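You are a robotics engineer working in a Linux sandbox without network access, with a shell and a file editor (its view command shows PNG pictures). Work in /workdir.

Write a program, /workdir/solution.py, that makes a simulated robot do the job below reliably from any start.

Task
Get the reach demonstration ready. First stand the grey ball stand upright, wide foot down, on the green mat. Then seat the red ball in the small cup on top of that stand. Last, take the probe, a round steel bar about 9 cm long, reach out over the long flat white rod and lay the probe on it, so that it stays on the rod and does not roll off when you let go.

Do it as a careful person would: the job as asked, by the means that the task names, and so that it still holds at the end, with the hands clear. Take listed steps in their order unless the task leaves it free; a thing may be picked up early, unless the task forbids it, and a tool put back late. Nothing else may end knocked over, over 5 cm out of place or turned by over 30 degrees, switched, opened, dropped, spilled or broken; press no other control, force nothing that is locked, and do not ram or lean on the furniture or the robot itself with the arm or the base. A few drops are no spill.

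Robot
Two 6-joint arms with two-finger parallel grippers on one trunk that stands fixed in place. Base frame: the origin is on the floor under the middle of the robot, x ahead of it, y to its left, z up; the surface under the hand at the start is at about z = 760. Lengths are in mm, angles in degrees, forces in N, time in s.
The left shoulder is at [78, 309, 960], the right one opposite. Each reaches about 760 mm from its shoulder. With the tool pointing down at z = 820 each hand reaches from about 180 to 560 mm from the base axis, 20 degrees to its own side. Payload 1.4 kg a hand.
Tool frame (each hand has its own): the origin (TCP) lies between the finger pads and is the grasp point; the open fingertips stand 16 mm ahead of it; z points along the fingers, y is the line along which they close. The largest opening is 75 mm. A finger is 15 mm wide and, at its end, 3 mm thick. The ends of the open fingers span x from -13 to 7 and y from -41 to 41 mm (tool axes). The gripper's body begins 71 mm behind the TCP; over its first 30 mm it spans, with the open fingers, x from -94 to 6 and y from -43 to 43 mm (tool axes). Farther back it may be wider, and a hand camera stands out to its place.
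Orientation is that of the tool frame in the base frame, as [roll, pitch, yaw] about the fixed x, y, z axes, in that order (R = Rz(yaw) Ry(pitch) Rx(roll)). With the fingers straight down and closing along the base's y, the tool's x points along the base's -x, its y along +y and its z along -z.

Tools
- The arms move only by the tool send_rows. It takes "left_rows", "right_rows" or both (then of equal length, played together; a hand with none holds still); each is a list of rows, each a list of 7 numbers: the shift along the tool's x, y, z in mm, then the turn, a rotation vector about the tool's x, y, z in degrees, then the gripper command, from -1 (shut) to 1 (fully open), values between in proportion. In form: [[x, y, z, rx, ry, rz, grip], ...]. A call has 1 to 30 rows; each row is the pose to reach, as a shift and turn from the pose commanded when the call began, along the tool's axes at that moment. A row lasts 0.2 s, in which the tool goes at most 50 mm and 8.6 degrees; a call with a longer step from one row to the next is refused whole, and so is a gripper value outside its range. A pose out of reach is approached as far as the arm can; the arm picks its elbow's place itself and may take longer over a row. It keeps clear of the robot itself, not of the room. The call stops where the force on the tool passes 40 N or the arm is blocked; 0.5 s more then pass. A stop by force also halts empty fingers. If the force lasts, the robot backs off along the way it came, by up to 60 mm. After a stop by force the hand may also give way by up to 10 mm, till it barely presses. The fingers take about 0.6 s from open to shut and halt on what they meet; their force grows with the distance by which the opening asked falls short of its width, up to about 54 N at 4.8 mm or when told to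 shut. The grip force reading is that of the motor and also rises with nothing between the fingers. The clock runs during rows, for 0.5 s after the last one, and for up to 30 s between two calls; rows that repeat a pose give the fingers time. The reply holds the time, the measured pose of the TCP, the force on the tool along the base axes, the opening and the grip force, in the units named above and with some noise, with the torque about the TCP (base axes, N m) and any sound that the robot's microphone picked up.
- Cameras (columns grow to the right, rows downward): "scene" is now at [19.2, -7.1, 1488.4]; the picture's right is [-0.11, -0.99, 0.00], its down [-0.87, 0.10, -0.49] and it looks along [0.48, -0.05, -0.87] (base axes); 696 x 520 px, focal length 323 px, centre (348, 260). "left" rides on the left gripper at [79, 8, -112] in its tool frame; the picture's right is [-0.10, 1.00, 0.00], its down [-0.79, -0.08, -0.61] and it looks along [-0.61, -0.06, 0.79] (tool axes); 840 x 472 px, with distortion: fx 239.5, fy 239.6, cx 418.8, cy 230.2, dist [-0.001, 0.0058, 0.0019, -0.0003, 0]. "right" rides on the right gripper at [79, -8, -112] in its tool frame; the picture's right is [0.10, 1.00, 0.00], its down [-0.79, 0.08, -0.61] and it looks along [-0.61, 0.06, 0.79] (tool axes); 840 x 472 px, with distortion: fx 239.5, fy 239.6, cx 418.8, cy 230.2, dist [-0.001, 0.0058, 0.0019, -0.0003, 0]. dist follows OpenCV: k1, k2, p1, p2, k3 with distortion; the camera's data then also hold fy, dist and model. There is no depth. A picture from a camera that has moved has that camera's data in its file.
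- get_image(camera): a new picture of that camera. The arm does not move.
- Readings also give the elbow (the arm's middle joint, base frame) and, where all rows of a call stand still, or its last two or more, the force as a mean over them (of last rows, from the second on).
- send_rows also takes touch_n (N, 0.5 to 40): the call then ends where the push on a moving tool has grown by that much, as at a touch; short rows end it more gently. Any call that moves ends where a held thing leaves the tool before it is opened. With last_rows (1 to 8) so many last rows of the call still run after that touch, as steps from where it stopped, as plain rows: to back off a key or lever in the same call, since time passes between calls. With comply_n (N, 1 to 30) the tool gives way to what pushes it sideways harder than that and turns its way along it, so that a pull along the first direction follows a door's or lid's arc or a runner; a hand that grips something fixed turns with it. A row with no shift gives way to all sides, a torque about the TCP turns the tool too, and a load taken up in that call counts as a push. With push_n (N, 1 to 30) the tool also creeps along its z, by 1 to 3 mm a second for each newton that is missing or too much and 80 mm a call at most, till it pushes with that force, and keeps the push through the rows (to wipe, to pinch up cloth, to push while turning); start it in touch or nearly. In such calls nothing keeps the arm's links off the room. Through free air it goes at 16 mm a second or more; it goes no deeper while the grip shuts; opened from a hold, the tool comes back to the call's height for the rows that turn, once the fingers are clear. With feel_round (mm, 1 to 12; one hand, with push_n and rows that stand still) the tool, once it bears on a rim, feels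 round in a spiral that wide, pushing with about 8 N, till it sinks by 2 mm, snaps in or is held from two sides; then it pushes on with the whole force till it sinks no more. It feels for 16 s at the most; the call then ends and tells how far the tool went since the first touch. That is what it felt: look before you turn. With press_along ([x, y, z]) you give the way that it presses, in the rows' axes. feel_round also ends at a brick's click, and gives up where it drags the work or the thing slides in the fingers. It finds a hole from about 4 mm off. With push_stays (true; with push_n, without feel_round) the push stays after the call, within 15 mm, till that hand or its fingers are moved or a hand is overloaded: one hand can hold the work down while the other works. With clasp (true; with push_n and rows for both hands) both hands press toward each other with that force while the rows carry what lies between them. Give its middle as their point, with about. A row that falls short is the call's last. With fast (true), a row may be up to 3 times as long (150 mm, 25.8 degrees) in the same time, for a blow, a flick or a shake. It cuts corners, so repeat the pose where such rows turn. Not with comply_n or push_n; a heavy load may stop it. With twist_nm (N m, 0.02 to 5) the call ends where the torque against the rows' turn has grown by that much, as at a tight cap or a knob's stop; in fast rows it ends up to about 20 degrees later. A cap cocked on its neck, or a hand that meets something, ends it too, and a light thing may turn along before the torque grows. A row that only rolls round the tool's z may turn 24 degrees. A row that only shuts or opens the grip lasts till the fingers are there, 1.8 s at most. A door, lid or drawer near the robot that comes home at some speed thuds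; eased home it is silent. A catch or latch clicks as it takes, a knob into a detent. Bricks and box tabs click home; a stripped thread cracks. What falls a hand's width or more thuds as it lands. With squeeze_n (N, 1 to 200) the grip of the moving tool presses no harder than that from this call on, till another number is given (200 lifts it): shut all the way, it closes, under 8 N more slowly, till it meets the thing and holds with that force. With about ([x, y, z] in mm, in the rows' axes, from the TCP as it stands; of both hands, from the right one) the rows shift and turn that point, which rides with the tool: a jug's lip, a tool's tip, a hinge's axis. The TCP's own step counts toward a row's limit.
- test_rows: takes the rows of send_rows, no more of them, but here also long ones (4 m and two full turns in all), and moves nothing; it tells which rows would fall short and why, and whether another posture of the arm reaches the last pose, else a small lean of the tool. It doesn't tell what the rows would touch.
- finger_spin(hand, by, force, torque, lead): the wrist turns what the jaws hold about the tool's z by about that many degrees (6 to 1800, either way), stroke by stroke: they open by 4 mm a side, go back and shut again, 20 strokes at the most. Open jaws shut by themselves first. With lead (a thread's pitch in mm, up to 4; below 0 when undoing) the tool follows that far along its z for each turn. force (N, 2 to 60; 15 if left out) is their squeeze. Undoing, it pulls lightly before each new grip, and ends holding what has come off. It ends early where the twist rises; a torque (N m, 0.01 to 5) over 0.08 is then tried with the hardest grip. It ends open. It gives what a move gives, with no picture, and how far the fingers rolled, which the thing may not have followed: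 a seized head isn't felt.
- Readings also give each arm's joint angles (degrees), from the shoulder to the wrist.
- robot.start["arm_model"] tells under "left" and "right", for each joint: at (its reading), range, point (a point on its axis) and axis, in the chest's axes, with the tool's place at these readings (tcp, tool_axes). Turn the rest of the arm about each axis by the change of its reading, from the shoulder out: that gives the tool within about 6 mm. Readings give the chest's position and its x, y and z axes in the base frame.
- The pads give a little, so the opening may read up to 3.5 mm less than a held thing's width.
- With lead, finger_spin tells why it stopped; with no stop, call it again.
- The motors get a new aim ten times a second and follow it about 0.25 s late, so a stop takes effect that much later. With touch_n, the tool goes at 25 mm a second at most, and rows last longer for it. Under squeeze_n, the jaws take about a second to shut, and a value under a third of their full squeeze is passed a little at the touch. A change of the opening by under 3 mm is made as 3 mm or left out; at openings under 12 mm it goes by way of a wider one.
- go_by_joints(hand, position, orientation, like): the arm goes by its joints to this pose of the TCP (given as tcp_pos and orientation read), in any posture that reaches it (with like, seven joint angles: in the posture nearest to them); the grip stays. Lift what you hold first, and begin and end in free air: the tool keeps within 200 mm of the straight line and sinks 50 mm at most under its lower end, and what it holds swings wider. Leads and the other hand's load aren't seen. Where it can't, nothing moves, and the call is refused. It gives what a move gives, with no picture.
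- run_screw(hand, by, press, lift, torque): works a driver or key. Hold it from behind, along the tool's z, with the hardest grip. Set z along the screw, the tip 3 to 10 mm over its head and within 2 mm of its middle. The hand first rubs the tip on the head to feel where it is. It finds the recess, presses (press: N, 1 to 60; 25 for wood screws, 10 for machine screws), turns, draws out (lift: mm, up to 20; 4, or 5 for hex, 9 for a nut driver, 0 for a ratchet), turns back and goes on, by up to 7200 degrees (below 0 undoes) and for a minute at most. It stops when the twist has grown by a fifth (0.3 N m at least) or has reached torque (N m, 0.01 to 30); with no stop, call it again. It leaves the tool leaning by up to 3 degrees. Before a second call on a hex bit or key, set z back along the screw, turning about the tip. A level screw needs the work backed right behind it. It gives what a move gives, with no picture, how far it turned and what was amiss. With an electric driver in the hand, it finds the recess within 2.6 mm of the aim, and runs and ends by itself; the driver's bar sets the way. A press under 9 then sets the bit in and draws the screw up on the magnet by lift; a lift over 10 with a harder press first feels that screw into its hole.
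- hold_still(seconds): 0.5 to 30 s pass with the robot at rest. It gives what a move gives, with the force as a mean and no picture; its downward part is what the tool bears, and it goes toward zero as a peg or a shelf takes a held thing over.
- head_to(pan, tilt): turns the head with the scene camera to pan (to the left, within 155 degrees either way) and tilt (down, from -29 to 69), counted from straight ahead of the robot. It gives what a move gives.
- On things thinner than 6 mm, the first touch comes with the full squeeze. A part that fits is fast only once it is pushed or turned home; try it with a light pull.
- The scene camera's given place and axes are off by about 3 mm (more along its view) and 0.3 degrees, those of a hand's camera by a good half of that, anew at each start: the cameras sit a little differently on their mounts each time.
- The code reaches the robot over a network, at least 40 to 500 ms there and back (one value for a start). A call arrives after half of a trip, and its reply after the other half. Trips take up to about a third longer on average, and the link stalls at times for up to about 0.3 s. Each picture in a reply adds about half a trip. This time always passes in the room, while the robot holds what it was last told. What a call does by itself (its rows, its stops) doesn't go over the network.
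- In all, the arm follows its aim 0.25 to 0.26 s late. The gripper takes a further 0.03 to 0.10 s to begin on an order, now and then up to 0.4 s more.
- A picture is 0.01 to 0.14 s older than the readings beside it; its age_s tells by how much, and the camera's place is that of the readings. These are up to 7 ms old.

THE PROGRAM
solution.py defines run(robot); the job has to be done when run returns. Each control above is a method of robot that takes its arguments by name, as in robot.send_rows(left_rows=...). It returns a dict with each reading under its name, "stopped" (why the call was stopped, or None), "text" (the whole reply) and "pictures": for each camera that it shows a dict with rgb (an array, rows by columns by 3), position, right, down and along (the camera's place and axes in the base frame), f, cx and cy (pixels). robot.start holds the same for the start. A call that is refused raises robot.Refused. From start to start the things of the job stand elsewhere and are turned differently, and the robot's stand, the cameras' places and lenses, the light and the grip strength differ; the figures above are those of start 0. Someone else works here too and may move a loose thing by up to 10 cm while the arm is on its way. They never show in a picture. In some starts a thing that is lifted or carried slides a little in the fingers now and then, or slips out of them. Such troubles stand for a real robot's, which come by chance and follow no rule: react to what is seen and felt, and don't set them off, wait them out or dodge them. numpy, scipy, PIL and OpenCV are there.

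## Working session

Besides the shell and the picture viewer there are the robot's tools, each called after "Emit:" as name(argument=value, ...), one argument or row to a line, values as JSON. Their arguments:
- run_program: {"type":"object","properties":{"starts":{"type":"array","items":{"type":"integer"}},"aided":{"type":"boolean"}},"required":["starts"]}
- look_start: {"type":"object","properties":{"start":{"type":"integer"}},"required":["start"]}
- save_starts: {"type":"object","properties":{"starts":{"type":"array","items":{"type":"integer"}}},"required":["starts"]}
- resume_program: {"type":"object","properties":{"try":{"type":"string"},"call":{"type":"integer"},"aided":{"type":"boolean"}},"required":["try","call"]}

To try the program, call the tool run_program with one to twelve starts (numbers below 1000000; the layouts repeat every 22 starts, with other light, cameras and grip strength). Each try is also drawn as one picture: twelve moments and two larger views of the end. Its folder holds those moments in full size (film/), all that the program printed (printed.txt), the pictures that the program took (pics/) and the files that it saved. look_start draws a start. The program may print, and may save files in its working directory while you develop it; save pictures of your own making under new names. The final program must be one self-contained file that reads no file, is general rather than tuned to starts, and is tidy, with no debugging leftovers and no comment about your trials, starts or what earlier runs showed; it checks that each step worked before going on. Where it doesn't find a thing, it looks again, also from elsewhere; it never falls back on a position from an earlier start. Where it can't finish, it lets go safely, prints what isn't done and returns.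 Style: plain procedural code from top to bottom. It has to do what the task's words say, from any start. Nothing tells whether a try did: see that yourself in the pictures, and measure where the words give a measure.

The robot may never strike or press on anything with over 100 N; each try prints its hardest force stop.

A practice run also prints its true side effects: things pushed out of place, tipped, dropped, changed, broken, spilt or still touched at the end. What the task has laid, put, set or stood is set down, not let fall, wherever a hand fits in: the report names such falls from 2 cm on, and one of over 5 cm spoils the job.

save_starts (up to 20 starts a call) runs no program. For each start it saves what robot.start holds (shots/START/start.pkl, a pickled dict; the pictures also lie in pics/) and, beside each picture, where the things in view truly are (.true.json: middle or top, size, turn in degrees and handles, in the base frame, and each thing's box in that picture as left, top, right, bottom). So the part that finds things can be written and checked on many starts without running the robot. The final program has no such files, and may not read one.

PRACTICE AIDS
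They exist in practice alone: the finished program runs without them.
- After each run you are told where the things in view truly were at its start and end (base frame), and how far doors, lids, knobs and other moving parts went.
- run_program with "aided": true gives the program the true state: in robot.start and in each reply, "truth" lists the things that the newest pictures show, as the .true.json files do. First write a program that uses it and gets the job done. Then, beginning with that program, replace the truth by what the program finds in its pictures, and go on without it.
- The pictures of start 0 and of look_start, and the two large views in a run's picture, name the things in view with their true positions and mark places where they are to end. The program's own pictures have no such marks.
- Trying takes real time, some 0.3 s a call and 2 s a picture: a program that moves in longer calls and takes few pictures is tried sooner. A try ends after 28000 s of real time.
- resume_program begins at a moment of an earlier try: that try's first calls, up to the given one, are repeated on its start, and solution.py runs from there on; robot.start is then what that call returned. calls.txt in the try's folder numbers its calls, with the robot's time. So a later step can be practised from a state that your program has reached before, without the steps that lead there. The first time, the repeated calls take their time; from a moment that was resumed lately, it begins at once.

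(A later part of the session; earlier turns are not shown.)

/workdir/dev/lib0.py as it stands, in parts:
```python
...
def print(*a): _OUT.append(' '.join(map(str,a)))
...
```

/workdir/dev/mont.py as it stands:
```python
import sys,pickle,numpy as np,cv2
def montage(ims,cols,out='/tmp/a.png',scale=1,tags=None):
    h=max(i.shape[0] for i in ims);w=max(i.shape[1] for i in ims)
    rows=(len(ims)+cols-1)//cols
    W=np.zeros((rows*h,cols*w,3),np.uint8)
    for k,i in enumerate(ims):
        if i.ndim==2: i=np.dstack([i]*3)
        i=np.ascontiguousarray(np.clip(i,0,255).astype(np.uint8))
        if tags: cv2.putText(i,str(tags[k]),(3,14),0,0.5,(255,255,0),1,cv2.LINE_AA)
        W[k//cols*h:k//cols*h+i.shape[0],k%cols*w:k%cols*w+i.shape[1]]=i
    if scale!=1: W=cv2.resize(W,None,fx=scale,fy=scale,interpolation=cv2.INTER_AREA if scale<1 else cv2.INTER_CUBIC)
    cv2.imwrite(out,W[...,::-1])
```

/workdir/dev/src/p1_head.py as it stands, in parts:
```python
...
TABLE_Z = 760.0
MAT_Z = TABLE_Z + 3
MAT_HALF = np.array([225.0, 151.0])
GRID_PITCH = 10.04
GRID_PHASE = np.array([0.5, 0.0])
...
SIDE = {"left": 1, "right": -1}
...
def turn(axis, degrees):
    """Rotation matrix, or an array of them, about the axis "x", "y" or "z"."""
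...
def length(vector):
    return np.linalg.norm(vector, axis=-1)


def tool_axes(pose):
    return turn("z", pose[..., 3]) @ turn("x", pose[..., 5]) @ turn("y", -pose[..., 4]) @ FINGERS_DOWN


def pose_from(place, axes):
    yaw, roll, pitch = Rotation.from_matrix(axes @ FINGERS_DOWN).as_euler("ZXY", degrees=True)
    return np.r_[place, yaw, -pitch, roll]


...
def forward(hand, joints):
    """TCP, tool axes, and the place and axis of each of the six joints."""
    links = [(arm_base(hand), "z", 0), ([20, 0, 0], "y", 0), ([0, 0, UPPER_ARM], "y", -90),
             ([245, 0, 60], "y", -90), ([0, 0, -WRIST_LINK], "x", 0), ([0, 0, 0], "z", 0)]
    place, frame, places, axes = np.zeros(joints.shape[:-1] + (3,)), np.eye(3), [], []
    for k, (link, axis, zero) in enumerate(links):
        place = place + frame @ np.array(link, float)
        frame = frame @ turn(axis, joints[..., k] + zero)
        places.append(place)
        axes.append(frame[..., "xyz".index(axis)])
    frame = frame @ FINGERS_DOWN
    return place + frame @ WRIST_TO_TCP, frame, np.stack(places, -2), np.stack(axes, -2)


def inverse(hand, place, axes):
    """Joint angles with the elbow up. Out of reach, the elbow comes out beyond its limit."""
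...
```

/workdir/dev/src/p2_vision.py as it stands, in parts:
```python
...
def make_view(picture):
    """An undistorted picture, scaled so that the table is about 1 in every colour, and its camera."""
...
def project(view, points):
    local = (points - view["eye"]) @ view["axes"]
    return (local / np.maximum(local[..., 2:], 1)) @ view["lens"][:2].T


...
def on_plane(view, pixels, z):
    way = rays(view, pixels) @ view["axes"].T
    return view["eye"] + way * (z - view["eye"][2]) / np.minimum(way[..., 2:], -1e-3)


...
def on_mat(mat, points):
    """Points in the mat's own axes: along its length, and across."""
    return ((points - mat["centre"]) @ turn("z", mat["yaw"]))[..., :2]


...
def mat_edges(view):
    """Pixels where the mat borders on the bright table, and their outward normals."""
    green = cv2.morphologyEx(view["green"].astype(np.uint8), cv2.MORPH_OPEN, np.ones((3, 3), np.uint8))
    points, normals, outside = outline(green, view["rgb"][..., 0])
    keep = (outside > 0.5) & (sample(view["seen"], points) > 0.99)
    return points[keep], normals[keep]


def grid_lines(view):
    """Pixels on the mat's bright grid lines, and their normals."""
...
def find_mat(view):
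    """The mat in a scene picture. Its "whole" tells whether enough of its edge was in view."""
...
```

View /workdir/start0/pics/000_scene.png

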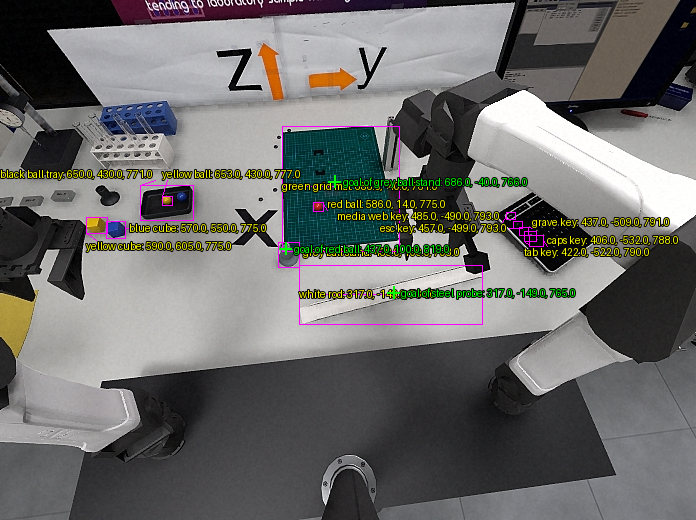

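```bash
cd /workdir/dev; cat e4.py; cat e3.py; cat ../tab.py; python ../tab.py 2>/dev/null | head -40; cd ..; python tab.py | head -60; cat runs/009_start13/printed.txt | tail -50
```

```text
def run(robot):
    begin(robot)
    for h in SIDE: move(h,[230,480*SIDE[h],1000],tool(35*SIDE[h]))
    S['r']=robot.head_to(pan=0,tilt=58)
    snap('scene','survey')
    def go(h,p,R):
        try: S['r']=robot.go_by_joints(hand=h,position=list(p),orientation=list(Ro.from_matrix(R).as_euler('xyz',degrees=True))); return True
        except robot.Refused as e: print(e); return False
    z=np.array([0.,1,0]); 
    for roll in (0,90):
        for w in (75,36):
            R=rot('z',75)@rot('y',-75)@rot('z',roll)@DOWN
            go('right',[200,120,1200],R); grip('right',w); snap('scene',f'roll {roll} {w}'); snap('right',f'own {w}')
    go('right',[230,-480,1000],tool(-35))
    T=S['truth']
    for h,name in (('left','grey ball stand'),('right','steel probe'),('right','white rod')):
        c=np.array(T[name]['centre'],float); grip(h,75)
        hd=heading(h,c)
        if name=='grey ball stand': views=[(tool(hd,0),[30,0,70]),(tool(hd,25),[50,0,65]),(tool(hd,25),[0,0,50])]
        elif name=='steel probe': views=[(tool(hd,35),[60,0,40]),(tool(hd,35),[20,0,40])]
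        else: c+=[0,-170,0]; hd=heading(h,c); views=[(tool(hd,30),[60,0,40]),(tool(hd,30),[0,0,40])]
        move(h,c+[0,0,150],views[0][0])
        for R,d in views:
            p=c+rot('z',hd)@d; move(h,p+[0,0,15],R); move(h,p,R); snap(h,name)
        move(h,c+[0,0,150]); move(h,[230,480*SIDE[h],1000],tool(35*SIDE[h]))
    save()
def run(robot):
    begin(robot)
    for h in SIDE: move(h,[230,480*SIDE[h],1000],tool(35*SIDE[h]))
    rng=np.random.default_rng(0)
    for h,p,t in (('right',[560,-100,900],26),('left',[400,200,920],0)):
        p=np.array(p,float); R=tool(heading(h,p),t)
        r=robot.go_by_joints(hand=h,position=list(p),orientation=list(Ro.from_matrix(R).as_euler('xyz',degrees=True)))
        q0=ik(h,p,R); qc=q0.copy()
        LOG.append((h,'go',qc.copy(),np.array(r[h+'_joint angles']),r['time'],pose(r,h),r[h+'_wrist_force']))
        def to(q,n=1,hold=0,tag=''):
            p0,R0=fk(h,qc); rows=[]
            for k in list(range(1,n+1))+[n]*hold:
                p1,R1=fk(h,qc+(q-qc)*k/n)
                rows.append([*map(float,R0.T@(p1-p0)),*map(float,np.degrees(Ro.from_matrix(R0.T@R1).as_rotvec())),1])
            r=robot.send_rows(**{h+'_rows':rows}); qc[:]=q
            LOG.append((h,tag,qc.copy(),np.array(r[h+'_joint angles']),r['time'],pose(r,h),r[h+'_wrist_force']))
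        to(q0,1,5,'hold')
        m=np.array([1,1,0,-1,1,1,1.])
        for d in list(np.arange(.3,2.5,.3))+list(np.arange(2.1,-2.5,-.3))+list(np.arange(-2.1,.1,.3)): to(q0+m*d,tag='sweep')
        for k in range(25):
            to(q0+m*rng.uniform(-1.7,1.7,7),n=[2,4,8][k%3],tag="rand%d"%[2,4,8][k%3])
            if k%5==0: to(qc.copy(),1,8,'hold')
        S['r']=robot.go_by_joints(hand=h,position=[230,480*SIDE[h],1000],orientation=list(Ro.from_matrix(tool(35*SIDE[h])).as_euler('xyz',degrees=True)))
    save()
import json,pickle,sys
names=["grey ball stand","ball stand cup","green grid mat","red ball","steel probe","white rod"]
import glob,os
for s in sorted(int(os.path.basename(p)) for p in glob.glob('shots/*')):
    T={}
    for c in ['scene','left','right']:
        for t in json.load(open(f'shots/{s}/pics/000_{c}.true.json'))['things']: T.setdefault(t['name'],t)
    d=pickle.load(open(f'shots/{s}/start.pkl','rb'))
    print('==',s,d['left_tcp_pos'],d['right_tcp_pos'],d['head pan, tilt'],d['chest position'])
    for n in names:
        t=T.get(n)
        if t: print('   ',n,t.get('centre',t.get('top')),t['size'],'yaw',t['yaw'],'tilt',t.get('tilt'),t.get('foot_top_z'))
        else: print('   ',n,'-')
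== 0 [277.3, 440.6, 1003.1] [283.5, -176.1, 1012.0] [-6.2, 61.0] [-0.0, 0.0, 960.2]
    grey ball stand [439.0, 100.0, 793.0] [52.0, 52.0, 62.0] yaw -90.0 tilt 4 [760.0, 825.0]
    ball stand cup [437.0, 100.0, 819.0] [18.0, 18.0] yaw -90.0 tilt None None
    green grid mat [686.0, -40.0, 761.0] [302.0, 450.0, 3.0] yaw -90.0 tilt 0 [760.0, 763.0]
    red ball [586.0, 14.0, 775.0] [25.0, 25.0, 25.0] yaw -124.0 tilt 0 [763.0, 788.0]
    steel probe [539.0, -324.0, 768.0] [88.0, 16.0, 16.0] yaw -43.0 tilt 0 [760.0, 776.0]
    white rod [317.0, -149.0, 764.0] [454.0, 40.0, 8.0] yaw 99.0 tilt 0 [760.0, 768.0]
== 1 [303.1, 137.1, 978.6] [308.9, -125.9, 979.1] [-20.3, 56.4] [0.2, 0.1, 960.0]
    grey ball stand [389.0, 200.0, 793.0] [52.0, 52.0, 62.0] yaw -90.0 tilt 4 [760.0, 825.0]
    ball stand cup [387.0, 200.0, 819.0] [18.0, 18.0] yaw -90.0 tilt None None
    green grid mat [636.0, 60.0, 761.0] [302.0, 450.0, 3.0] yaw -90.0 tilt 0 [760.0, 763.0]
    red ball [547.0, 38.0, 775.0] [25.0, 25.0, 25.0] yaw 64.0 tilt 0 [763.0, 788.0]
    steel probe [452.0, -170.0, 768.0] [88.0, 16.0, 16.0] yaw 41.0 tilt 0 [760.0, 776.0]
    white rod [274.0, -72.0, 764.0] [454.0, 40.0, 8.0] yaw -93.0 tilt 0 [760.0, 768.0]
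== 2 [271.9, 448.4, 1004.1] [310.9, -130.8, 981.8] [-27.2, 61.1] [-0.0, 0.0, 960.1]
    grey ball stand [439.0, 100.0, 793.0] [52.0, 52.0, 62.0] yaw -90.0 tilt 4 [760.0, 825.0]
    ball stand cup [437.0, 100.0, 819.0] [18.0, 18.0] yaw -90.0 tilt None None
    green grid mat [686.0, -40.0, 761.0] [302.0, 450.0, 3.0] yaw -90.0 tilt 0 [760.0, 763.0]
    red ball [591.0, 70.0, 775.0] [25.0, 25.0, 25.0] yaw -172.0 tilt 0 [763.0, 788.0]
    steel probe [658.0, -302.0, 768.0] [88.0, 16.0, 16.0] yaw 60.0 tilt 0 [760.0, 776.0]
    white rod [307.0, -132.0, 764.0] [454.0, 40.0, 8.0] yaw -100.0 tilt 0 [760.0, 768.0]
== 3 [266.6, 455.7, 1004.6] [339.7, -199.3, 978.3] [-19.3, 57.5] [0.1, 0.2, 960.0]
    grey ball stand [439.0, 150.0, 793.0] [52.0, 52.0, 62.0] yaw -90.0 tilt 4 [760.0, 825.0]
    ball stand cup [437.0, 150.0, 819.0] [18.0, 18.0] yaw -90.0 tilt None None
    green grid mat [686.0, 10.0, 761.0] [302.0, 450.0, 3.0] yaw -90.0 tilt 0 [760.0, 763.0]
    red ball [566.0, -56.0, 775.0] [25.0, 25.0, 25.0] yaw -89.0 tilt 0 [763.0, 788.0]
    steel probe [495.0, -187.0, 768.0] [88.0, 16.0, 16.0] yaw -161.0 tilt 0 [760.0, 776.0]
    white rod [264.0, -149.0, 764.0] [454.0, 40.0, 8.0] yaw -85.0 tilt 0 [760.0, 768.0]
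== 4 [304.4, 133.1, 978.8] [297.1, -150.3, 978.2] [10.1, 64.9] [-0.1, 0.2, 960.1]
    grey ball stand [389.0, 150.0, 793.0] [52.0, 52.0, 62.0] yaw -90.0 tilt 4 [760.0, 825.0]
    ball stand cup [387.0, 150.0, 819.0] [18.0, 18.0] yaw -90.0 tilt None None
    green grid mat [636.0, 10.0, 761.0] [302.0, 450.0, 3.0] yaw -90.0 tilt 0 [760.0, 763.0]
    red ball [444.0, -5.0, 775.0] [25.0, 25.0, 25.0] yaw 84.0 tilt 0 [763.0, 788.0]
    steel probe [572.0, -315.0, 768.0] [88.0, 16.0, 16.0] yaw 168.0 tilt 0 [760.0, 776.0]
    white rod [235.0, -3.0, 764.0] [454.0, 40.0, 8.0] yaw -104.0 tilt 0 [760.0, 768.0]
== 5 [265.6, 454.4, 976.1] [296.2, -154.7, 978.0] [-17.9, 67.3] [0.1, 0.0, 960.0]
    grey ball stand [389.0, 150.0, 793.0] [52.0, 52.0, 62.0] yaw -90.0 tilt 4 [760.0, 825.0]
    ball stand cup [387.0, 150.0, 819.0] [18.0, 18.0] yaw -90.0 tilt None None
    green grid mat [636.0, 10.0, 761.0] [302.0, 450.0, 3.0] yaw -90.0 tilt 0 [760.0, 763.0]
    red ball [510.0, -9.0, 775.0] [25.0, 25.0, 25.0] yaw 76.0 tilt 0 [763.0, 788.0]
    steel probe [565.0, -261.0, 768.0] [88.0, 16.0, 16.0] yaw 125.0 tilt 0 [760.0, 776.0]
    white rod [293.0, -118.0, 764.0] [454.0, 40.0, 8.0] yaw 88.0 tilt 0 [760.0, 768.0]
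== 6 [265.0, 464.7, 976.2] [317.1, -106.3, 978.7] [3.0, 67.8] [-0.1, -0.1, 960.0]
    grey ball stand [389.0, 150.0, 793.0] [52.0, 52.0, 62.0] yaw -90.0 tilt 4 [760.0, 825.0]
    ball stand cup [387.0, 150.0, 819.0] [18.0, 18.0] yaw -90.0 tilt None None
    green grid mat [636.0, 10.0, 761.0] [302.0, 450.0, 3.0] yaw -90.0 tilt 0 [760.0, 763.0]
    red ball [566.0, 70.0, 775.0] [25.0, 25.0, 25.0] yaw -64.0 tilt 0 [763.0, 788.0]
    steel probe [600.0, -300.0, 768.0] [88.0, 16.0, 16.0] yaw 1.0 tilt 0 [760.0, 776.0]
    white rod [284.0, -86.0, 764.0] [454.0, 40.0, 8.0] yaw -87.0 tilt 0 [760.0, 768.0]
== 7 [318.2, 305.5, 1027.1] [273.2, -4.2, 979.0] [25.0, 65.3] [0.0, 0.0, 960.0]
    grey ball stand [439.0, 300.0, 793.0] [52.0, 52.0, 62.0] yaw -90.0 tilt 4 [760.0, 825.0]
    ball stand cup [437.0, 300.0, 819.0] [18.0, 18.0] yaw -90.0 tilt None None
    green grid mat [686.0, 160.0, 761.0] [302.0, 450.0, 3.0] yaw -90.0 tilt 0 [760.0, 763.0]
    red ball [606.0, 274.0, 775.0] [25.0, 25.0, 25.0] yaw -133.0 tilt 0 [763.0, 788.0]
    steel probe [534.0, -49.0, 768.0] [88.0, 16.0, 16.0] yaw 116.0 tilt 0 [760.0, 776.0]
    white rod [352.0, 118.0, 764.0] [454.0, 40.0, 8.0] yaw 93.0 tilt 0 [760.0, 768.0]
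== 8 [188.3, 519.5, 982.0] [272.0, -1.7, 979.3] [13.1, 65.6] [0.1, 0.2, 960.0]
    grey ball stand [389.0, 300.0, 793.0] [52.0, 52.0, 62.0] yaw -90.0 tilt 4 [760.0, 825.0]
    ball stand cup [387.0, 300.0, 819.0] [18.0, 18.0] yaw -90.0 tilt None None
    green grid mat [636.0, 160.0, 761.0] [302.0, 450.0, 3.0] yaw -90.0 tilt 0 [760.0, 763.0]
```

```bash
cd /workdir/dev; cat > a7.py <<'E'
from mont import *
L=pickle.load(open('../runs/009_start13/log.pkl','rb'))
for i,l in enumerate(L): print(i,l['tag'],l['cam'],l['r'].get(l['cam']+'_tcp_pos'),l['r'].get(l['cam']+'_width'))
montage([L[i]['pic']['rgb'] for i in (9,10,12,13,14,4)],2,tags=[9,10,12,13,14,4])
print({k:v for k,v in L[9]['pic'].items() if k!='rgb'})
print(L[9]['r'].keys()); print(L[9]['r']['text'])
E
python a7.py
```

```text
0 survey scene None None
1 roll 0 75 scene None None
2 own 75 right [201.0, 120.9, 1191.1] 75.0
3 roll 0 36 scene None None
4 own 36 right [200.9, 121.1, 1195.3] 36.0
5 roll 90 75 scene None None
6 own 75 right [201.2, 121.4, 1197.4] 75.0
7 roll 90 36 scene None None
8 own 36 right [201.2, 121.4, 1197.2] 36.0
9 grey ball stand left [468.0, 192.6, 862.4] 75.0
10 grey ball stand left [486.4, 186.9, 857.4] 75.0
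11 grey ball stand left [439.2, 199.8, 849.9] 75.0
12 steel probe right [486.0, -297.6, 811.3] 75.0
13 steel probe right [444.6, -297.8, 815.3] 75.0
14 white rod right [346.9, -118.1, 805.3] 75.0
15 white rod right [293.5, -151.0, 806.1] 75.0
{'position': array([393.1, 219.8, 973.6]), 'right': array([3.493e-01, 9.371e-01, 5.000e-04]), 'down': array([ 0.7386, -0.2756,  0.6152]), 'along': array([ 0.5766, -0.2145, -0.7884]), 'f': 239.5, 'cx': 418.8, 'cy': 230.2, 'fy': 239.6, 'dist': array([-0.001 ,  0.0058,  0.0019, -0.0003,  0.    ]), 'model': 'radial', 'age_s': 0.035}
dict_keys(['stopped', 'text', 'time', 'left_tcp_pos', 'left_orientation', 'left_wrist_force', 'left_ft_torque', 'left_width', 'left_gripper_force', 'left_joint angles', 'left_elbow', 'right_tcp_pos', 'right_orientation', 'right_wrist_force', 'right_ft_torque', 'right_width', 'right_gripper_force', 'right_joint angles', 'right_elbow', "left joints allow a turn about the tool's z of", 'chest position', 'chest axes', 'head pan, tilt'])
time: 33.1
left_tcp_pos: [468.0, 192.6, 862.4]
left_orientation: [-179.9, 0.2, 165.1]
left_wrist_force: [0.7, 1.0, 2.1]
left_ft_torque: [0.0, 0.09, 0.0]
left_width: 75.0
left_gripper_force: 0.1
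left_joint angles: [14.7, 47.7, 0.0, 63.9, 68.1, 89.9, -0.1]
left_elbow: [267.9, 244.8, 1137.9]
right_tcp_pos: [228.8, -480.4, 999.9]
right_orientation: [-179.6, -0.1, 145.4]
right_wrist_force: [-2.2, 1.3, -0.7]
right_ft_torque: [-0.06, 0.08, 0.01]
right_width: 36.0
right_gripper_force: 0.1
right_joint angles: [-44.8, 4.0, 0.0, 95.9, 80.1, 90.4, -10.2]
right_elbow: [87.0, -327.0, 1223.1]
left joints allow a turn about the tool's z of: [120.0, -120.0]
chest position: [-0.1, 0.0, 960.1]
chest axes: [[1.0, 0.0, 0.0], [0.0, 1.0, 0.0], [0.0, 0.0, 1.0]]
head pan, tilt: [-0.1, 58.1]
```

View /tmp/a.png

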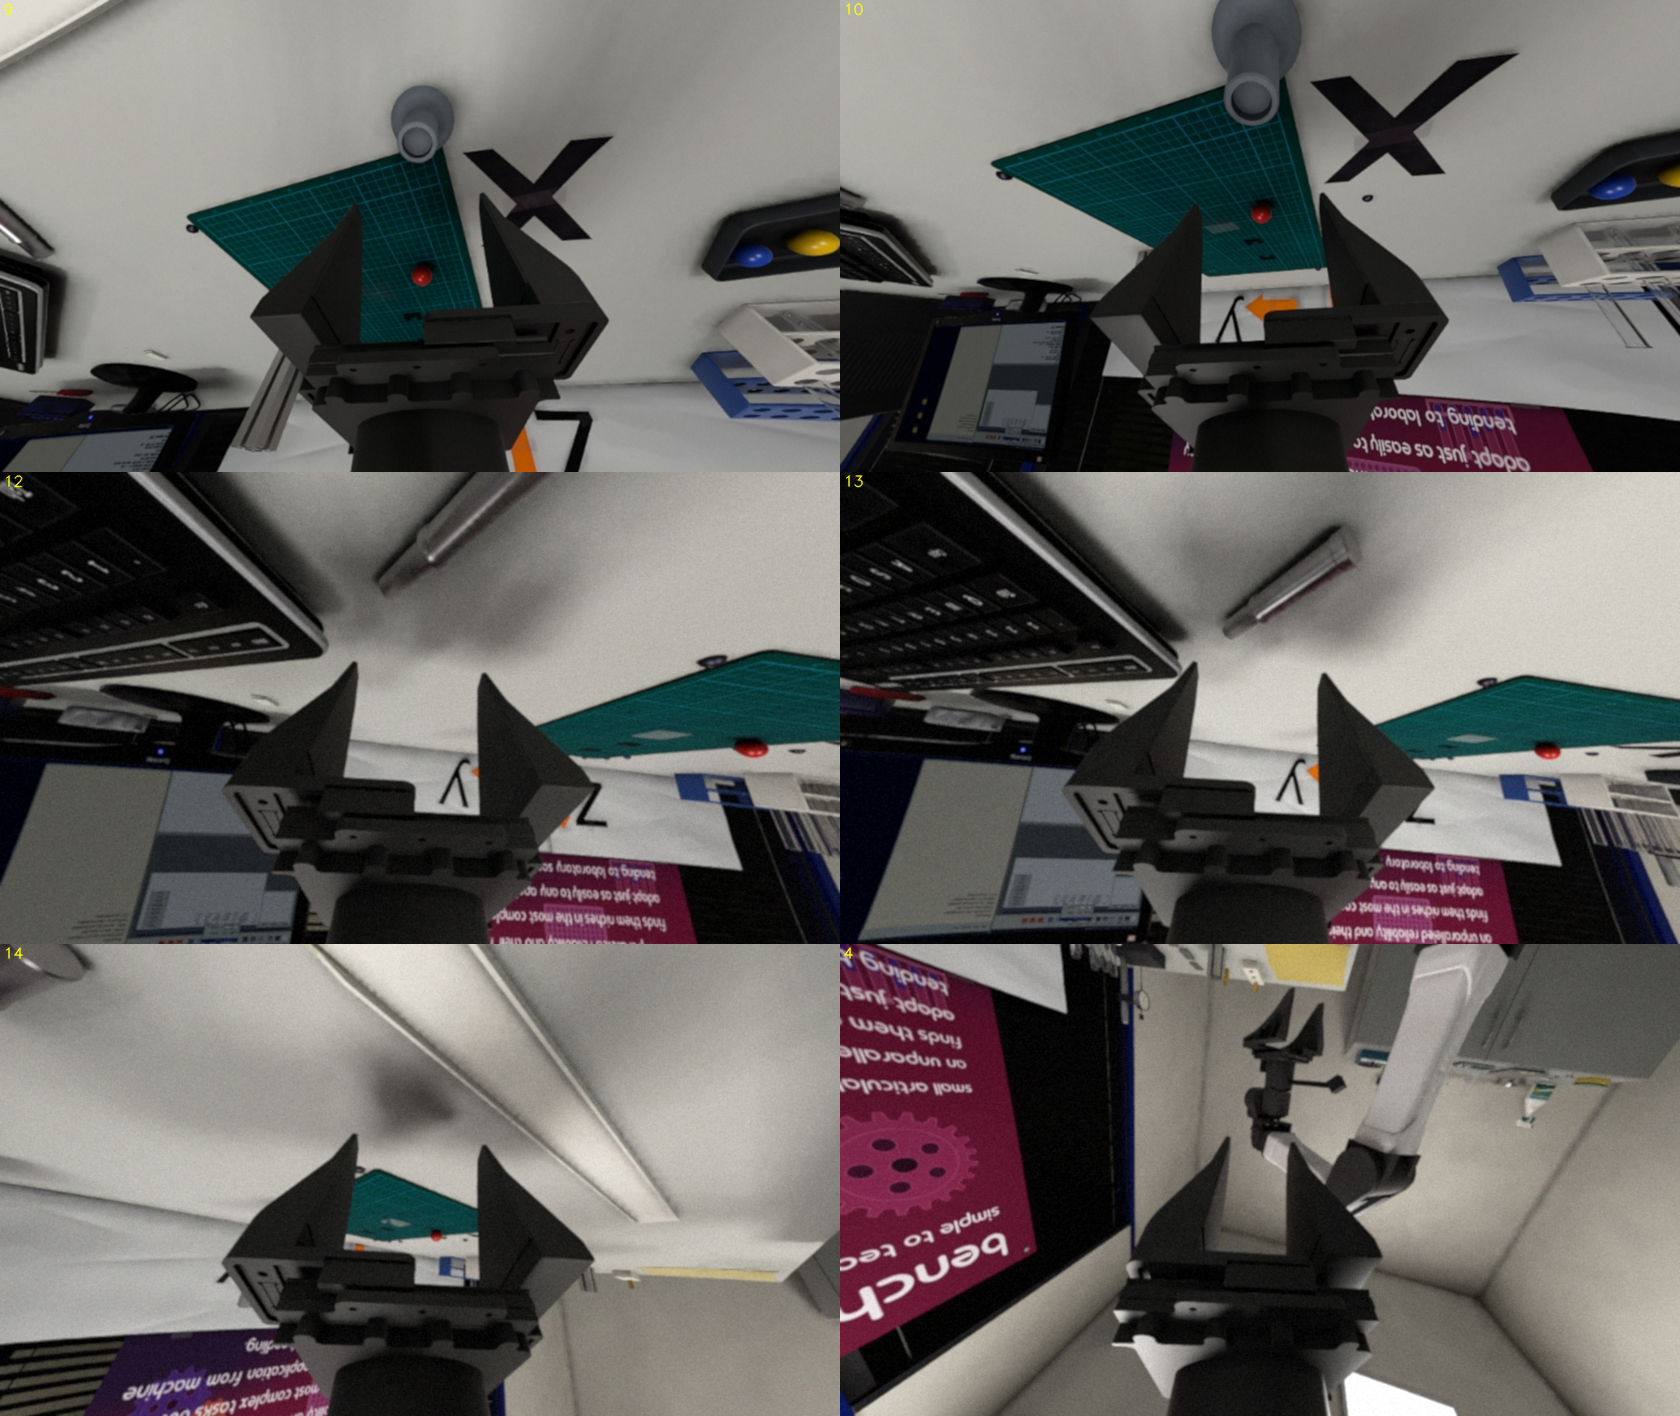

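```bash
cd /workdir/dev; cat > src/p3_arm.py <<'E'
# ---------------------------------------------------------------- where a hand truly is

def new_arm(robot, hand):
    """What is known of an arm. Its "error" is a shift of the TCP and turns about four joint axes."""
    arm = {"robot": robot, "hand": hand, "grip": 1.0, "error": np.zeros(7), "mount": None, "backdrop": 0,
           "doubt": np.diag(np.r_[3 * [8.0], 4 * [3.0]] ** 2), "fitted_at": np.zeros(3)}
    read(arm, robot.start)
    return arm


def read(arm, reply):
    hand = arm["hand"]
    axes = Rotation.from_euler("xyz", reply[hand + "_orientation"], degrees=True).as_matrix()
    arm["joints"] = inverse(hand, np.array(reply[hand + "_tcp_pos"], float), axes)
    arm["width"] = reply[hand + "_width"]


def twist(hand, joints, error):
    """The rotation that takes the tool from its read orientation to its true one."""
    axes = forward(hand, joints)[2][..., [0, 3, 4, 5], :]
    return Rotation.from_rotvec((error[3:] @ axes).reshape(-1, 3), degrees=True).as_matrix().reshape(axes.shape[:-2] + (3, 3))


def true_pose(arm):
    place, axes, _ = forward(arm["hand"], arm["joints"])
    return pose_from(place + arm["error"][:3], twist(arm["hand"], arm["joints"], arm["error"]) @ axes)


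def joints_for(arm, poses):
    """The joint readings at which the hand truly has these poses."""
    place, axes = poses[..., :3] - arm["error"][:3], tool_axes(poses)
    joints = inverse(arm["hand"], place, axes)
    for _ in range(2):
        joints = inverse(arm["hand"], place, np.swapaxes(twist(arm["hand"], joints, arm["error"]), -1, -2) @ axes)
    return joints


def corrected(arm, view, error):
    """The view with its camera moved from the read pose by that error."""
    place, axes, _ = forward(arm["hand"], arm["joints"])
    rotation = twist(arm["hand"], arm["joints"], error)
    lever = view["eye"] - place + (0 if arm["mount"] is None else axes @ arm["mount"])
    return dict(view, eye=place + error[:3] + rotation @ lever, axes=rotation @ view["axes"])


def line_gaps(view, mat, pixels, axis, value):
    """Pixels' distances from the lines on which a mat coordinate has a value, and those lines' normals."""
    plane = np.c_[turn("z", mat["yaw"])[:, :2], mat["centre"] - view["eye"]]
    back = np.linalg.inv(view["lens"] @ view["axes"].T @ plane)
    lines = back[axis] - value[..., None] * back[2]
    lines /= length(lines[..., :2])[..., None]
    return (pixels * lines[..., :2]).sum(-1) + lines[..., 2], lines[..., :2]


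def nearest_edges(view, mat, pixels, normals):
    """For each pixel, the mat's edge that it lies on. An edge that faces the camera shows its lower rim."""
    axis, sign = np.array([0, 0, 1, 1]), np.array([1, -1, 1, -1])
    outside = np.maximum(sign * on_mat(mat, view["eye"])[axis] - MAT_HALF[axis], 0)
    value = sign * (MAT_HALF[axis] + outside * (MAT_Z - TABLE_Z) / (view["eye"][2] - TABLE_Z))
    gaps, ways = line_gaps(view, mat, pixels[:, None], axis, value)
    gaps = np.where(sign * (normals @ ways.T) > 0.93, np.abs(gaps), np.inf)
    side = gaps.argmin(1)
    keep = gaps.min(1) < 60
    return pixels[keep], axis[side[keep]], value[side[keep]]


def nearest_grid(view, mat, pixels, normals):
    """For each pixel, the grid line that it lies on, where the lines are far enough apart to tell."""
    here = on_mat(mat, on_plane(view, pixels, MAT_Z))
    runs = on_mat(mat, on_plane(view, pixels + normals[:, ::-1] * [1, -1], MAT_Z)) - here
    axis = np.abs(runs).argmin(1)
    coordinate = np.take_along_axis(here, axis[:, None], 1)[:, 0]
    value = (np.round(coordinate / GRID_PITCH - GRID_PHASE[axis]) + GRID_PHASE[axis]) * GRID_PITCH
    spacing = np.abs(line_gaps(view, mat, pixels, axis, coordinate + GRID_PITCH)[0])
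    keep = (np.abs(runs).min(1) < 0.2 * length(runs)) & (spacing > 4.5)
    return pixels[keep], axis[keep], value[keep]


def fit_step(arm, view, mat, error, firmness, groups):
    """One robust Gauss-Newton step. A group is matched lines, their tolerance and their total weight."""
    pull = firmness @ (arm["error"] - error)
    cameras = [corrected(arm, view, error + nudge) for nudge in np.r_[np.zeros((1, 7)), 0.01 * np.eye(7)]]
    for lines, tolerance, worth in groups:
        gaps = np.array([line_gaps(camera, mat, *lines)[0] for camera in cameras])
        slope = (gaps[1:] - gaps[0]) / 0.01
        weight = worth / (gaps.shape[1] + 200) / (1 + (gaps[0] / tolerance) ** 2) ** 2
        firmness = firmness + (slope * weight) @ slope.T
        pull = pull - (slope * weight) @ gaps[0]
    return error + np.linalg.solve(firmness, pull), firmness


def share_within(view, mat, lines, tolerance):
    """The share of matched pixels that lie that near their lines; a few pixels count for little."""
    return (np.abs(line_gaps(view, mat, *lines)[0]) < tolerance).sum() / (len(lines[0]) + 30)


def fit_to_mat(arm, view, mat):
    """Correct the arm's error by the mat's edges and then by its grid. Tells whether the mat fitted."""
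    place = forward(arm["hand"], arm["joints"])[0]
    drift = min(0.25 + length(place - arm["fitted_at"]) / 200, 1)
    arm["doubt"] = arm["doubt"] + np.diag((drift * np.r_[3 * [4.0], 4 * [0.4]]) ** 2)
    arm["fitted_at"] = place
    prior, error = np.linalg.inv(arm["doubt"]), arm["error"]
    edges, grid = mat_edges(view), grid_lines(view)
    for tolerance in (40, 20, 10, 6, 4, 3, 2, 2, 2):
        lines = nearest_edges(corrected(arm, view, error), mat, *edges)
        error, firmness = fit_step(arm, view, mat, error, prior, [(lines, tolerance, 20)])
    if share_within(corrected(arm, view, error), mat, lines, 2.5) < 0.6:
        return False
    finer = error
    for tolerance in (3, 2, 1.5, 1, 0.7, 0.5, 0.5):
        cells = nearest_grid(corrected(arm, view, finer), mat, *grid)
        finer, firmer = fit_step(arm, view, mat, finer, prior, [(lines, 2, 20), (cells, tolerance, 300)])
    camera = corrected(arm, view, finer)
    if share_within(camera, mat, cells, 0.6) > 0.65 and share_within(camera, mat, lines, 2.5) > 0.6:
        error, firmness = finer, firmer
    arm["error"], arm["doubt"] = error, np.linalg.inv(firmness)
    return True


def mask_gripper(arm, view):
    """Take the hand's own fingers and body out of what its camera sees."""
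    place, axes, _ = forward(arm["hand"], arm["joints"])
    finger = np.array([[9, 0, 18], [-9, 0, 18], [9, 5, 18], [9, 24, -35], [7, 33, -62], [-60, 33, -72], [-60, 0, -72], [7, 0, -62]])
    body = np.array([[x, y, z] for x, z in ((7, -60), (0, -150)) for y in (-64, 64)])
    for part in [(finger + [0, arm["width"] / 2, 0]) * [1, side, 1] for side in (1, -1)] + [body]:
        pixels = project(view, place + (part - (0 if arm["mount"] is None else arm["mount"])) @ axes.T)
        cv2.fillConvexPoly(view["seen"], cv2.convexHull(np.round(pixels).astype(np.int32)), 0)


E
python - <<'E'
import re
s=open('/workdir/dev/src/p1_head.py').read()
s=s.replace('''    """TCP, tool axes, and the place and axis of each of the six joints."""''','''    """TCP, tool axes and the axis of each of the six joints."""''')
s=s.replace("place, frame, places, axes = np.zeros(joints.shape[:-1] + (3,)), np.eye(3), [], []","place, frame, axes = np.zeros(joints.shape[:-1] + (3,)), np.eye(3), []")
s=s.replace("        places.append(place)\n","")
s=s.replace("frame, np.stack(places, -2), np.stack(axes, -2)","frame, np.stack(axes, -2)")
open('/workdir/dev/src/p1_head.py','w').write(s)
E
cat > t_reg.py <<'E'
import pickle,json,glob,time,sys,numpy as np
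src=''.join(open(f).read() for f in sorted(glob.glob('src/p[123]_*.py'))); exec(src)
from mont import montage
np.set_printoptions(precision=1,suppress=True,linewidth=170)
class R: pass
L=pickle.load(open('../runs/009_start13/log.pkl','rb'))
mat=find_mat(make_view(L[0]['pic'])); print(mat)
rb=R(); rb.start=L[0]['r']; arms={h:new_arm(rb,h) for h in SIDE}; ims=[]
for i in (9,10,11,12,13,14,15,4):
    l=L[i]; arm=arms[l['cam']]; read(arm,l['r']); v=make_view(l['pic']); mask_gripper(arm,v)
    t=time.time(); ok=fit_to_mat(arm,v,mat); print(i,ok,arm['error'],np.sqrt(np.diag(arm['doubt'])),round(time.time()-t,2), arm['joints'],l['r'][l['cam']+'_joint angles'])
    im=(np.clip(v['rgb'],0,1.2)**.6*200).astype(np.uint8); im[...,2][v['seen']==0]+=40; im=np.ascontiguousarray(im)
    c=corrected(arm,v,arm['error'])
    P=mat['centre']+np.array([[a,b,0] for a in np.linspace(-225,225,40) for b in (-151,151)]+[[a,b,0] for b in np.linspace(-151,151,30) for a in (-225,225)])@turn('z',mat['yaw']).T
    for p in project(c,P): 
        if abs(p).max()<2000: cv2.circle(im,tuple(np.round(p).astype(int)),1,(255,0,0),-1)
    ims.append(im)
montage([ims[k] for k in (0,3,5,7)],2)
E
python t_reg.py
```

```text
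{'centre': array([680.3,  59.9, 763. ]), 'yaw': np.float64(0.18235226813800334), 'whole': np.True_}
9 True [-7.9  2.2  2.3  1.7 -1.6 -2.8  1.7] [0.5 0.3 0.7 2.1 0.2 0.1 2.1] 0.08 [-14.7  47.7  64.   68.1  -0.1  -0.2] [14.7, 47.7, 0.0, 63.9, 68.1, 89.9, -0.1]
10 True [-9.4  2.5  3.8  1.2 -1.6 -2.8  2. ] [0.4 0.3 0.4 0.5 0.1 0.2 0.5] 0.09 [-14.9  28.9  97.5  28.8   0.2   0. ] [14.9, 28.9, 0.0, 97.5, 28.8, 90.2, 0.1]
11 True [-10.3   0.4   4.5   1.1  -1.6  -2.9   1.8] [0.5 0.4 0.6 0.5 0.1 0.2 0.4] 0.07 [-14.7  19.3 113.8  21.1  -0.3  -0.3] [14.7, 19.3, 0.0, 113.8, 21.1, 89.7, -0.2]
12 False [0. 0. 0. 0. 0. 0. 0.] [8.9 8.9 8.9 3.  3.  3.  3. ] 0.05 [  0.3  25.2 119.9  -0.7   0.1   0. ] [0.3, 25.3, 0.0, 119.8, -0.6, 89.9, 0.0]
13 True [-4.5 -4.8 -1.4  1.7  1.1 -0.8  2.7] [2.8 3.1 1.8 2.2 0.4 1.3 1.7] 0.07 [  0.5  17.4 130.6  -3.8  -0.3   0.2] [0.5, 17.4, 0.0, 130.5, -3.7, 90.3, -0.1]
14 True [-4.6 -6.5 -1.9  2.   1.2 -1.2  2.5] [4.2 2.8 2.5 2.1 0.3 1.2 1.7] 0.07 [ 32.5  13.7 135.9   0.5  -0.2   0.2] [32.4, 13.7, 0.0, 136.0, 0.4, 90.1, -0.3]
15 True [-5.4 -6.2 -1.8  2.2  1.1 -1.2  2.5] [4.6 3.1 2.5 2.1 0.2 1.1 1.7] 0.06 [ 32.6   1.2 150.9  -2.5  -0.1  -0.1] [32.7, 1.2, 0.0, 150.8, -2.4, 90.1, 0.2]
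4 False [-5.4 -6.2 -1.8  2.2  1.1 -1.2  2.5] [6.1 5.1 4.7 2.1 0.5 1.2 1.8] 0.05 [69.8 -7.4 92.4 20.7  4.8  1.2] [69.8, -7.4, 0.0, 92.4, 20.7, 85.1, -1.2]
```

View /tmp/a.png

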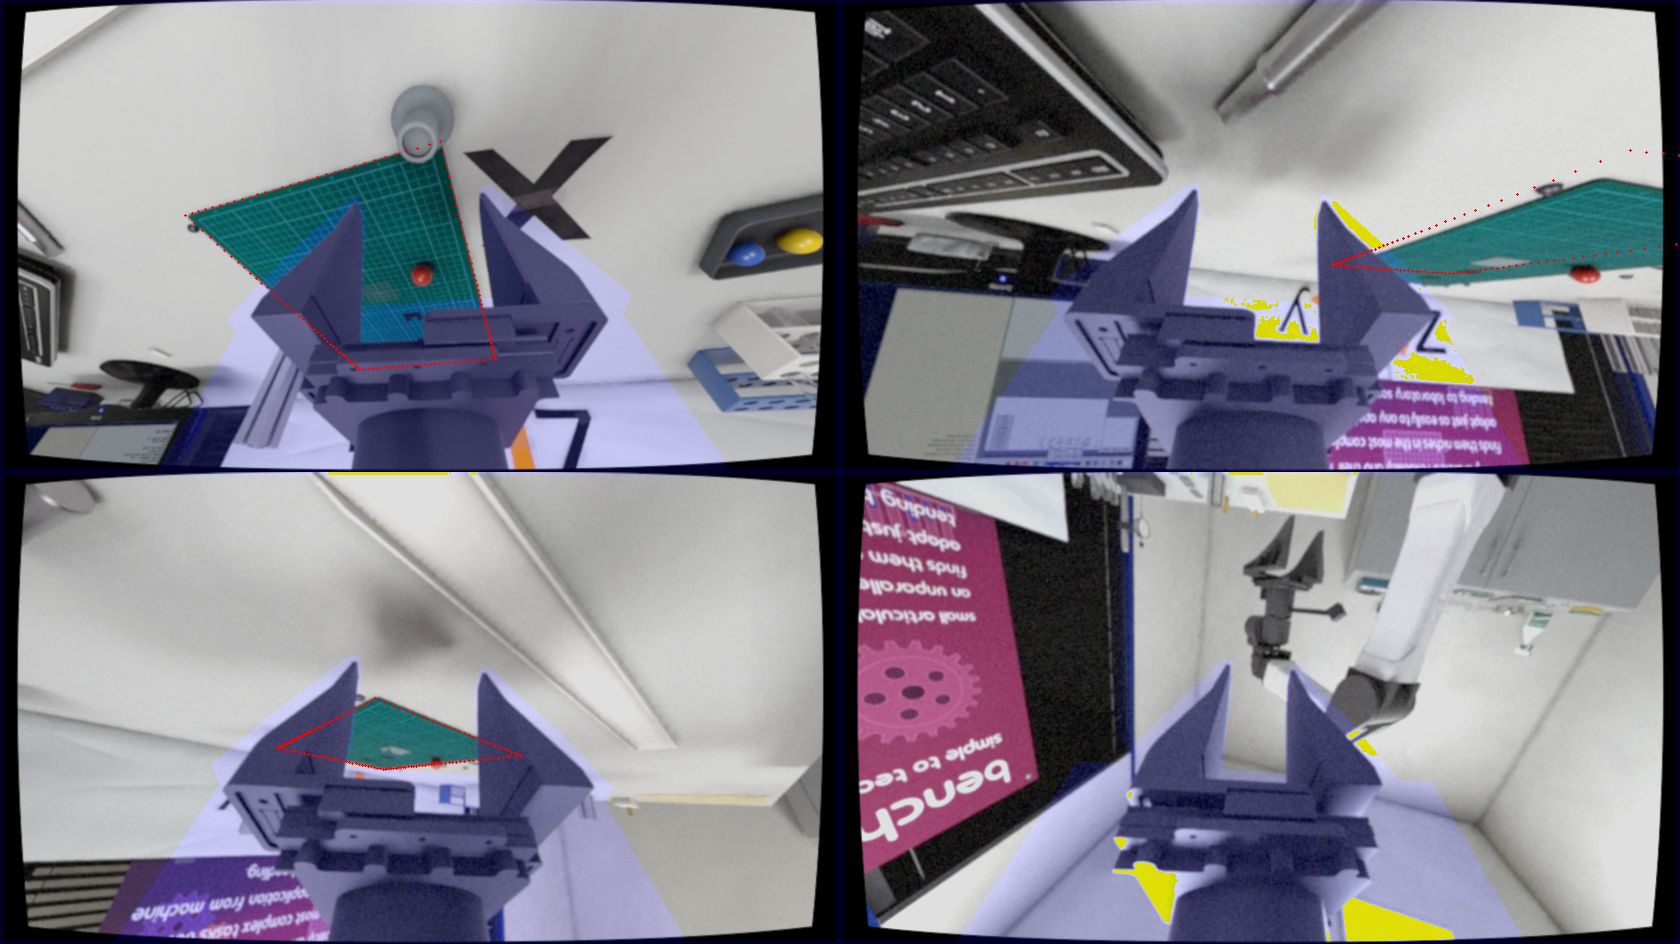

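```bash
cd /workdir/dev; cat a4.py; echo ----; cat a5.py; echo ----; cat a6.py; python a6.py | tail -12
```

```text
from v0 import *; from mont import *; import glob
L=pickle.load(open(sorted(glob.glob('../runs/*_start13/log.pkl'))[-1],'rb'))
ims=[];tags=[]
for l in L:
    if l['tag'].startswith('roll'):
        p,R=pose(l['r'],'right'); pic=l['pic'];K,_=Kd(pic)
        a=0 if ' 90 ' in l['tag'] else 1
        v=np.array(pic['position'])-p; print(l['tag'],p,R.T@v)
        g,zz=np.meshgrid(np.arange(-150,150,.6),np.arange(-300,40,.6))
        X=np.zeros(g.shape+(3,));X[...,a]=g;X[...,2]=zz
        if a==1: X[...,0]=-25
        uv=proj(K,axes(pic),np.array(pic['position']),X@R.T+p).astype(np.float32)
        im=cv2.remap(pic['rgb'],uv[...,0],uv[...,1],cv2.INTER_CUBIC); im=(255*(im/255.)**.6).astype(np.uint8)
        for t in range(-150,150,50): cv2.line(im,(int((t+150)/.6),0),(int((t+150)/.6),600),(255,0,0) if t else (0,255,0),1)
        for t in range(-300,40,50): cv2.line(im,(0,int((t+300)/.6)),(600,int((t+300)/.6)),(255,0,0) if t else (0,255,0),1)
        ims.append(im);tags.append(l['tag'])
montage(ims,4,tags=tags)
M=[l for l in L if l['tag'] in('grey ball stand','steel probe','white rod')]
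montage([l['pic']['rgb'][0:260,210:630] for l in M],4,'/tmp/b.png',1.2)
----
from v0 import *; from mont import *; import glob
ims=[]
for f in ('006_start5','006_start1','006_start12','009_start13'):
    l=pickle.load(open(f'../runs/{f}/log.pkl','rb'))[0]; pic=l['pic']
    ims.append(ortho(pic['rgb'],Kd(pic)[0],axes(pic),np.array(pic['position']),[520,0],-90,1300,800,1.4,760))
montage(ims,2)
----
from v0 import *; from mont import *
np.set_printoptions(precision=1,suppress=True,linewidth=170)
ims=[]
for h in ('left','right'):
  rows=[]
  for s in range(22):
    d=pickle.load(open(f'../shots/{s}/start.pkl','rb')); pic=d['pictures'][h]; K,_=Kd(pic); p,R=pose(d,h)
    img=undist(pic); A=axes(pic); c=np.array(pic['position'])
    out=[]
    for sg in (-1,1):
        uv=proj(K,A,c,p+R@[0,sg*39,16]); 
        pa=cv2.getRectSubPix(img,(41,41),tuple(map(float,uv)))
        big=cv2.resize(pa,None,fx=4,fy=4,interpolation=cv2.INTER_CUBIC)
        g=big[...,1].astype(float); m=g<(np.median(g[:30])+np.percentile(g,5))/2
        lab,n=ndi.label(m); l=lab[150,80+sg*20]; ys,xs=np.nonzero(lab==l); t=ys.min()
        out+=[(xs[ys<t+6].mean()-81.5)/4,(t-81.5)/4]
        if s<10: cv2.circle(big,(82,82),2,(255,0,0)); ims.append(big)
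    rows.append(out)
    if s%2==0: print(h,s,np.array(out),'f',pic['f'],pic['cx'],pic['cy'],R.T@(c-p),d[h+'_width'])
  rows=np.array(rows); ok=np.abs(rows-np.median(rows,0)).max(1)<9; print(ok.sum(),rows[ok].mean(0),rows[ok].std(0))
montage(ims,10)
print([pickle.load(open(f'../shots/{s}/start.pkl','rb'))['pictures']['scene']['f'] for s in range(22)])
right 2 [-1.  -4.6  3.  -3.4] f 239.5 418.8 230.2 [  79.    -7.  -112.6] 74.9
right 4 [ -0.4  -8.4 -13.   -8.4] f 239.5 418.8 230.2 [  79.3   -7.5 -112.3] 75.1
right 6 [ -3.2  -9.9 -15.9 -13.9] f 239.5 418.8 230.2 [  78.1   -7.9 -112.1] 74.9
right 8 [-1.3 -8.9  3.1 -8.1] f 239.5 418.8 230.2 [  79.3   -7.9 -112.5] 75.0
right 10 [-2.6 -8.1  3.8 -6.6] f 239.5 418.8 230.2 [  78.2   -7.9 -112.6] 74.9
right 12 [ -3.5 -12.1   0.6 -10.9] f 239.5 418.8 230.2 [  79.4   -8.2 -112.7] 75.0
right 14 [-4.1 -7.9  0.2 -5.6] f 239.5 418.8 230.2 [  78.6   -7.8 -112.9] 75.0
right 16 [-0.3 -5.6  5.  -5.1] f 239.5 418.8 230.2 [  78.6   -8.2 -112.3] 75.1
right 18 [-1.2 -8.4  7.3 -7.4] f 239.5 418.8 230.2 [  79.3   -8.1 -112.5] 75.1
right 20 [-2.9 -4.6  0.5 -3.9] f 239.5 418.8 230.2 [  78.4   -8.3 -112.8] 75.0
15 [-1.4 -7.9  3.4 -6.8] [1.4 2.  2.2 2. ]
[323.1, 274.8, 347.1, 281.6, 350.8, 357.3, 306.4, 327.2, 317.4, 304.9, 274.4, 290.0, 278.5, 344.6, 310.0, 276.8, 324.9, 263.9, 315.2, 320.0, 273.4, 331.3]
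```

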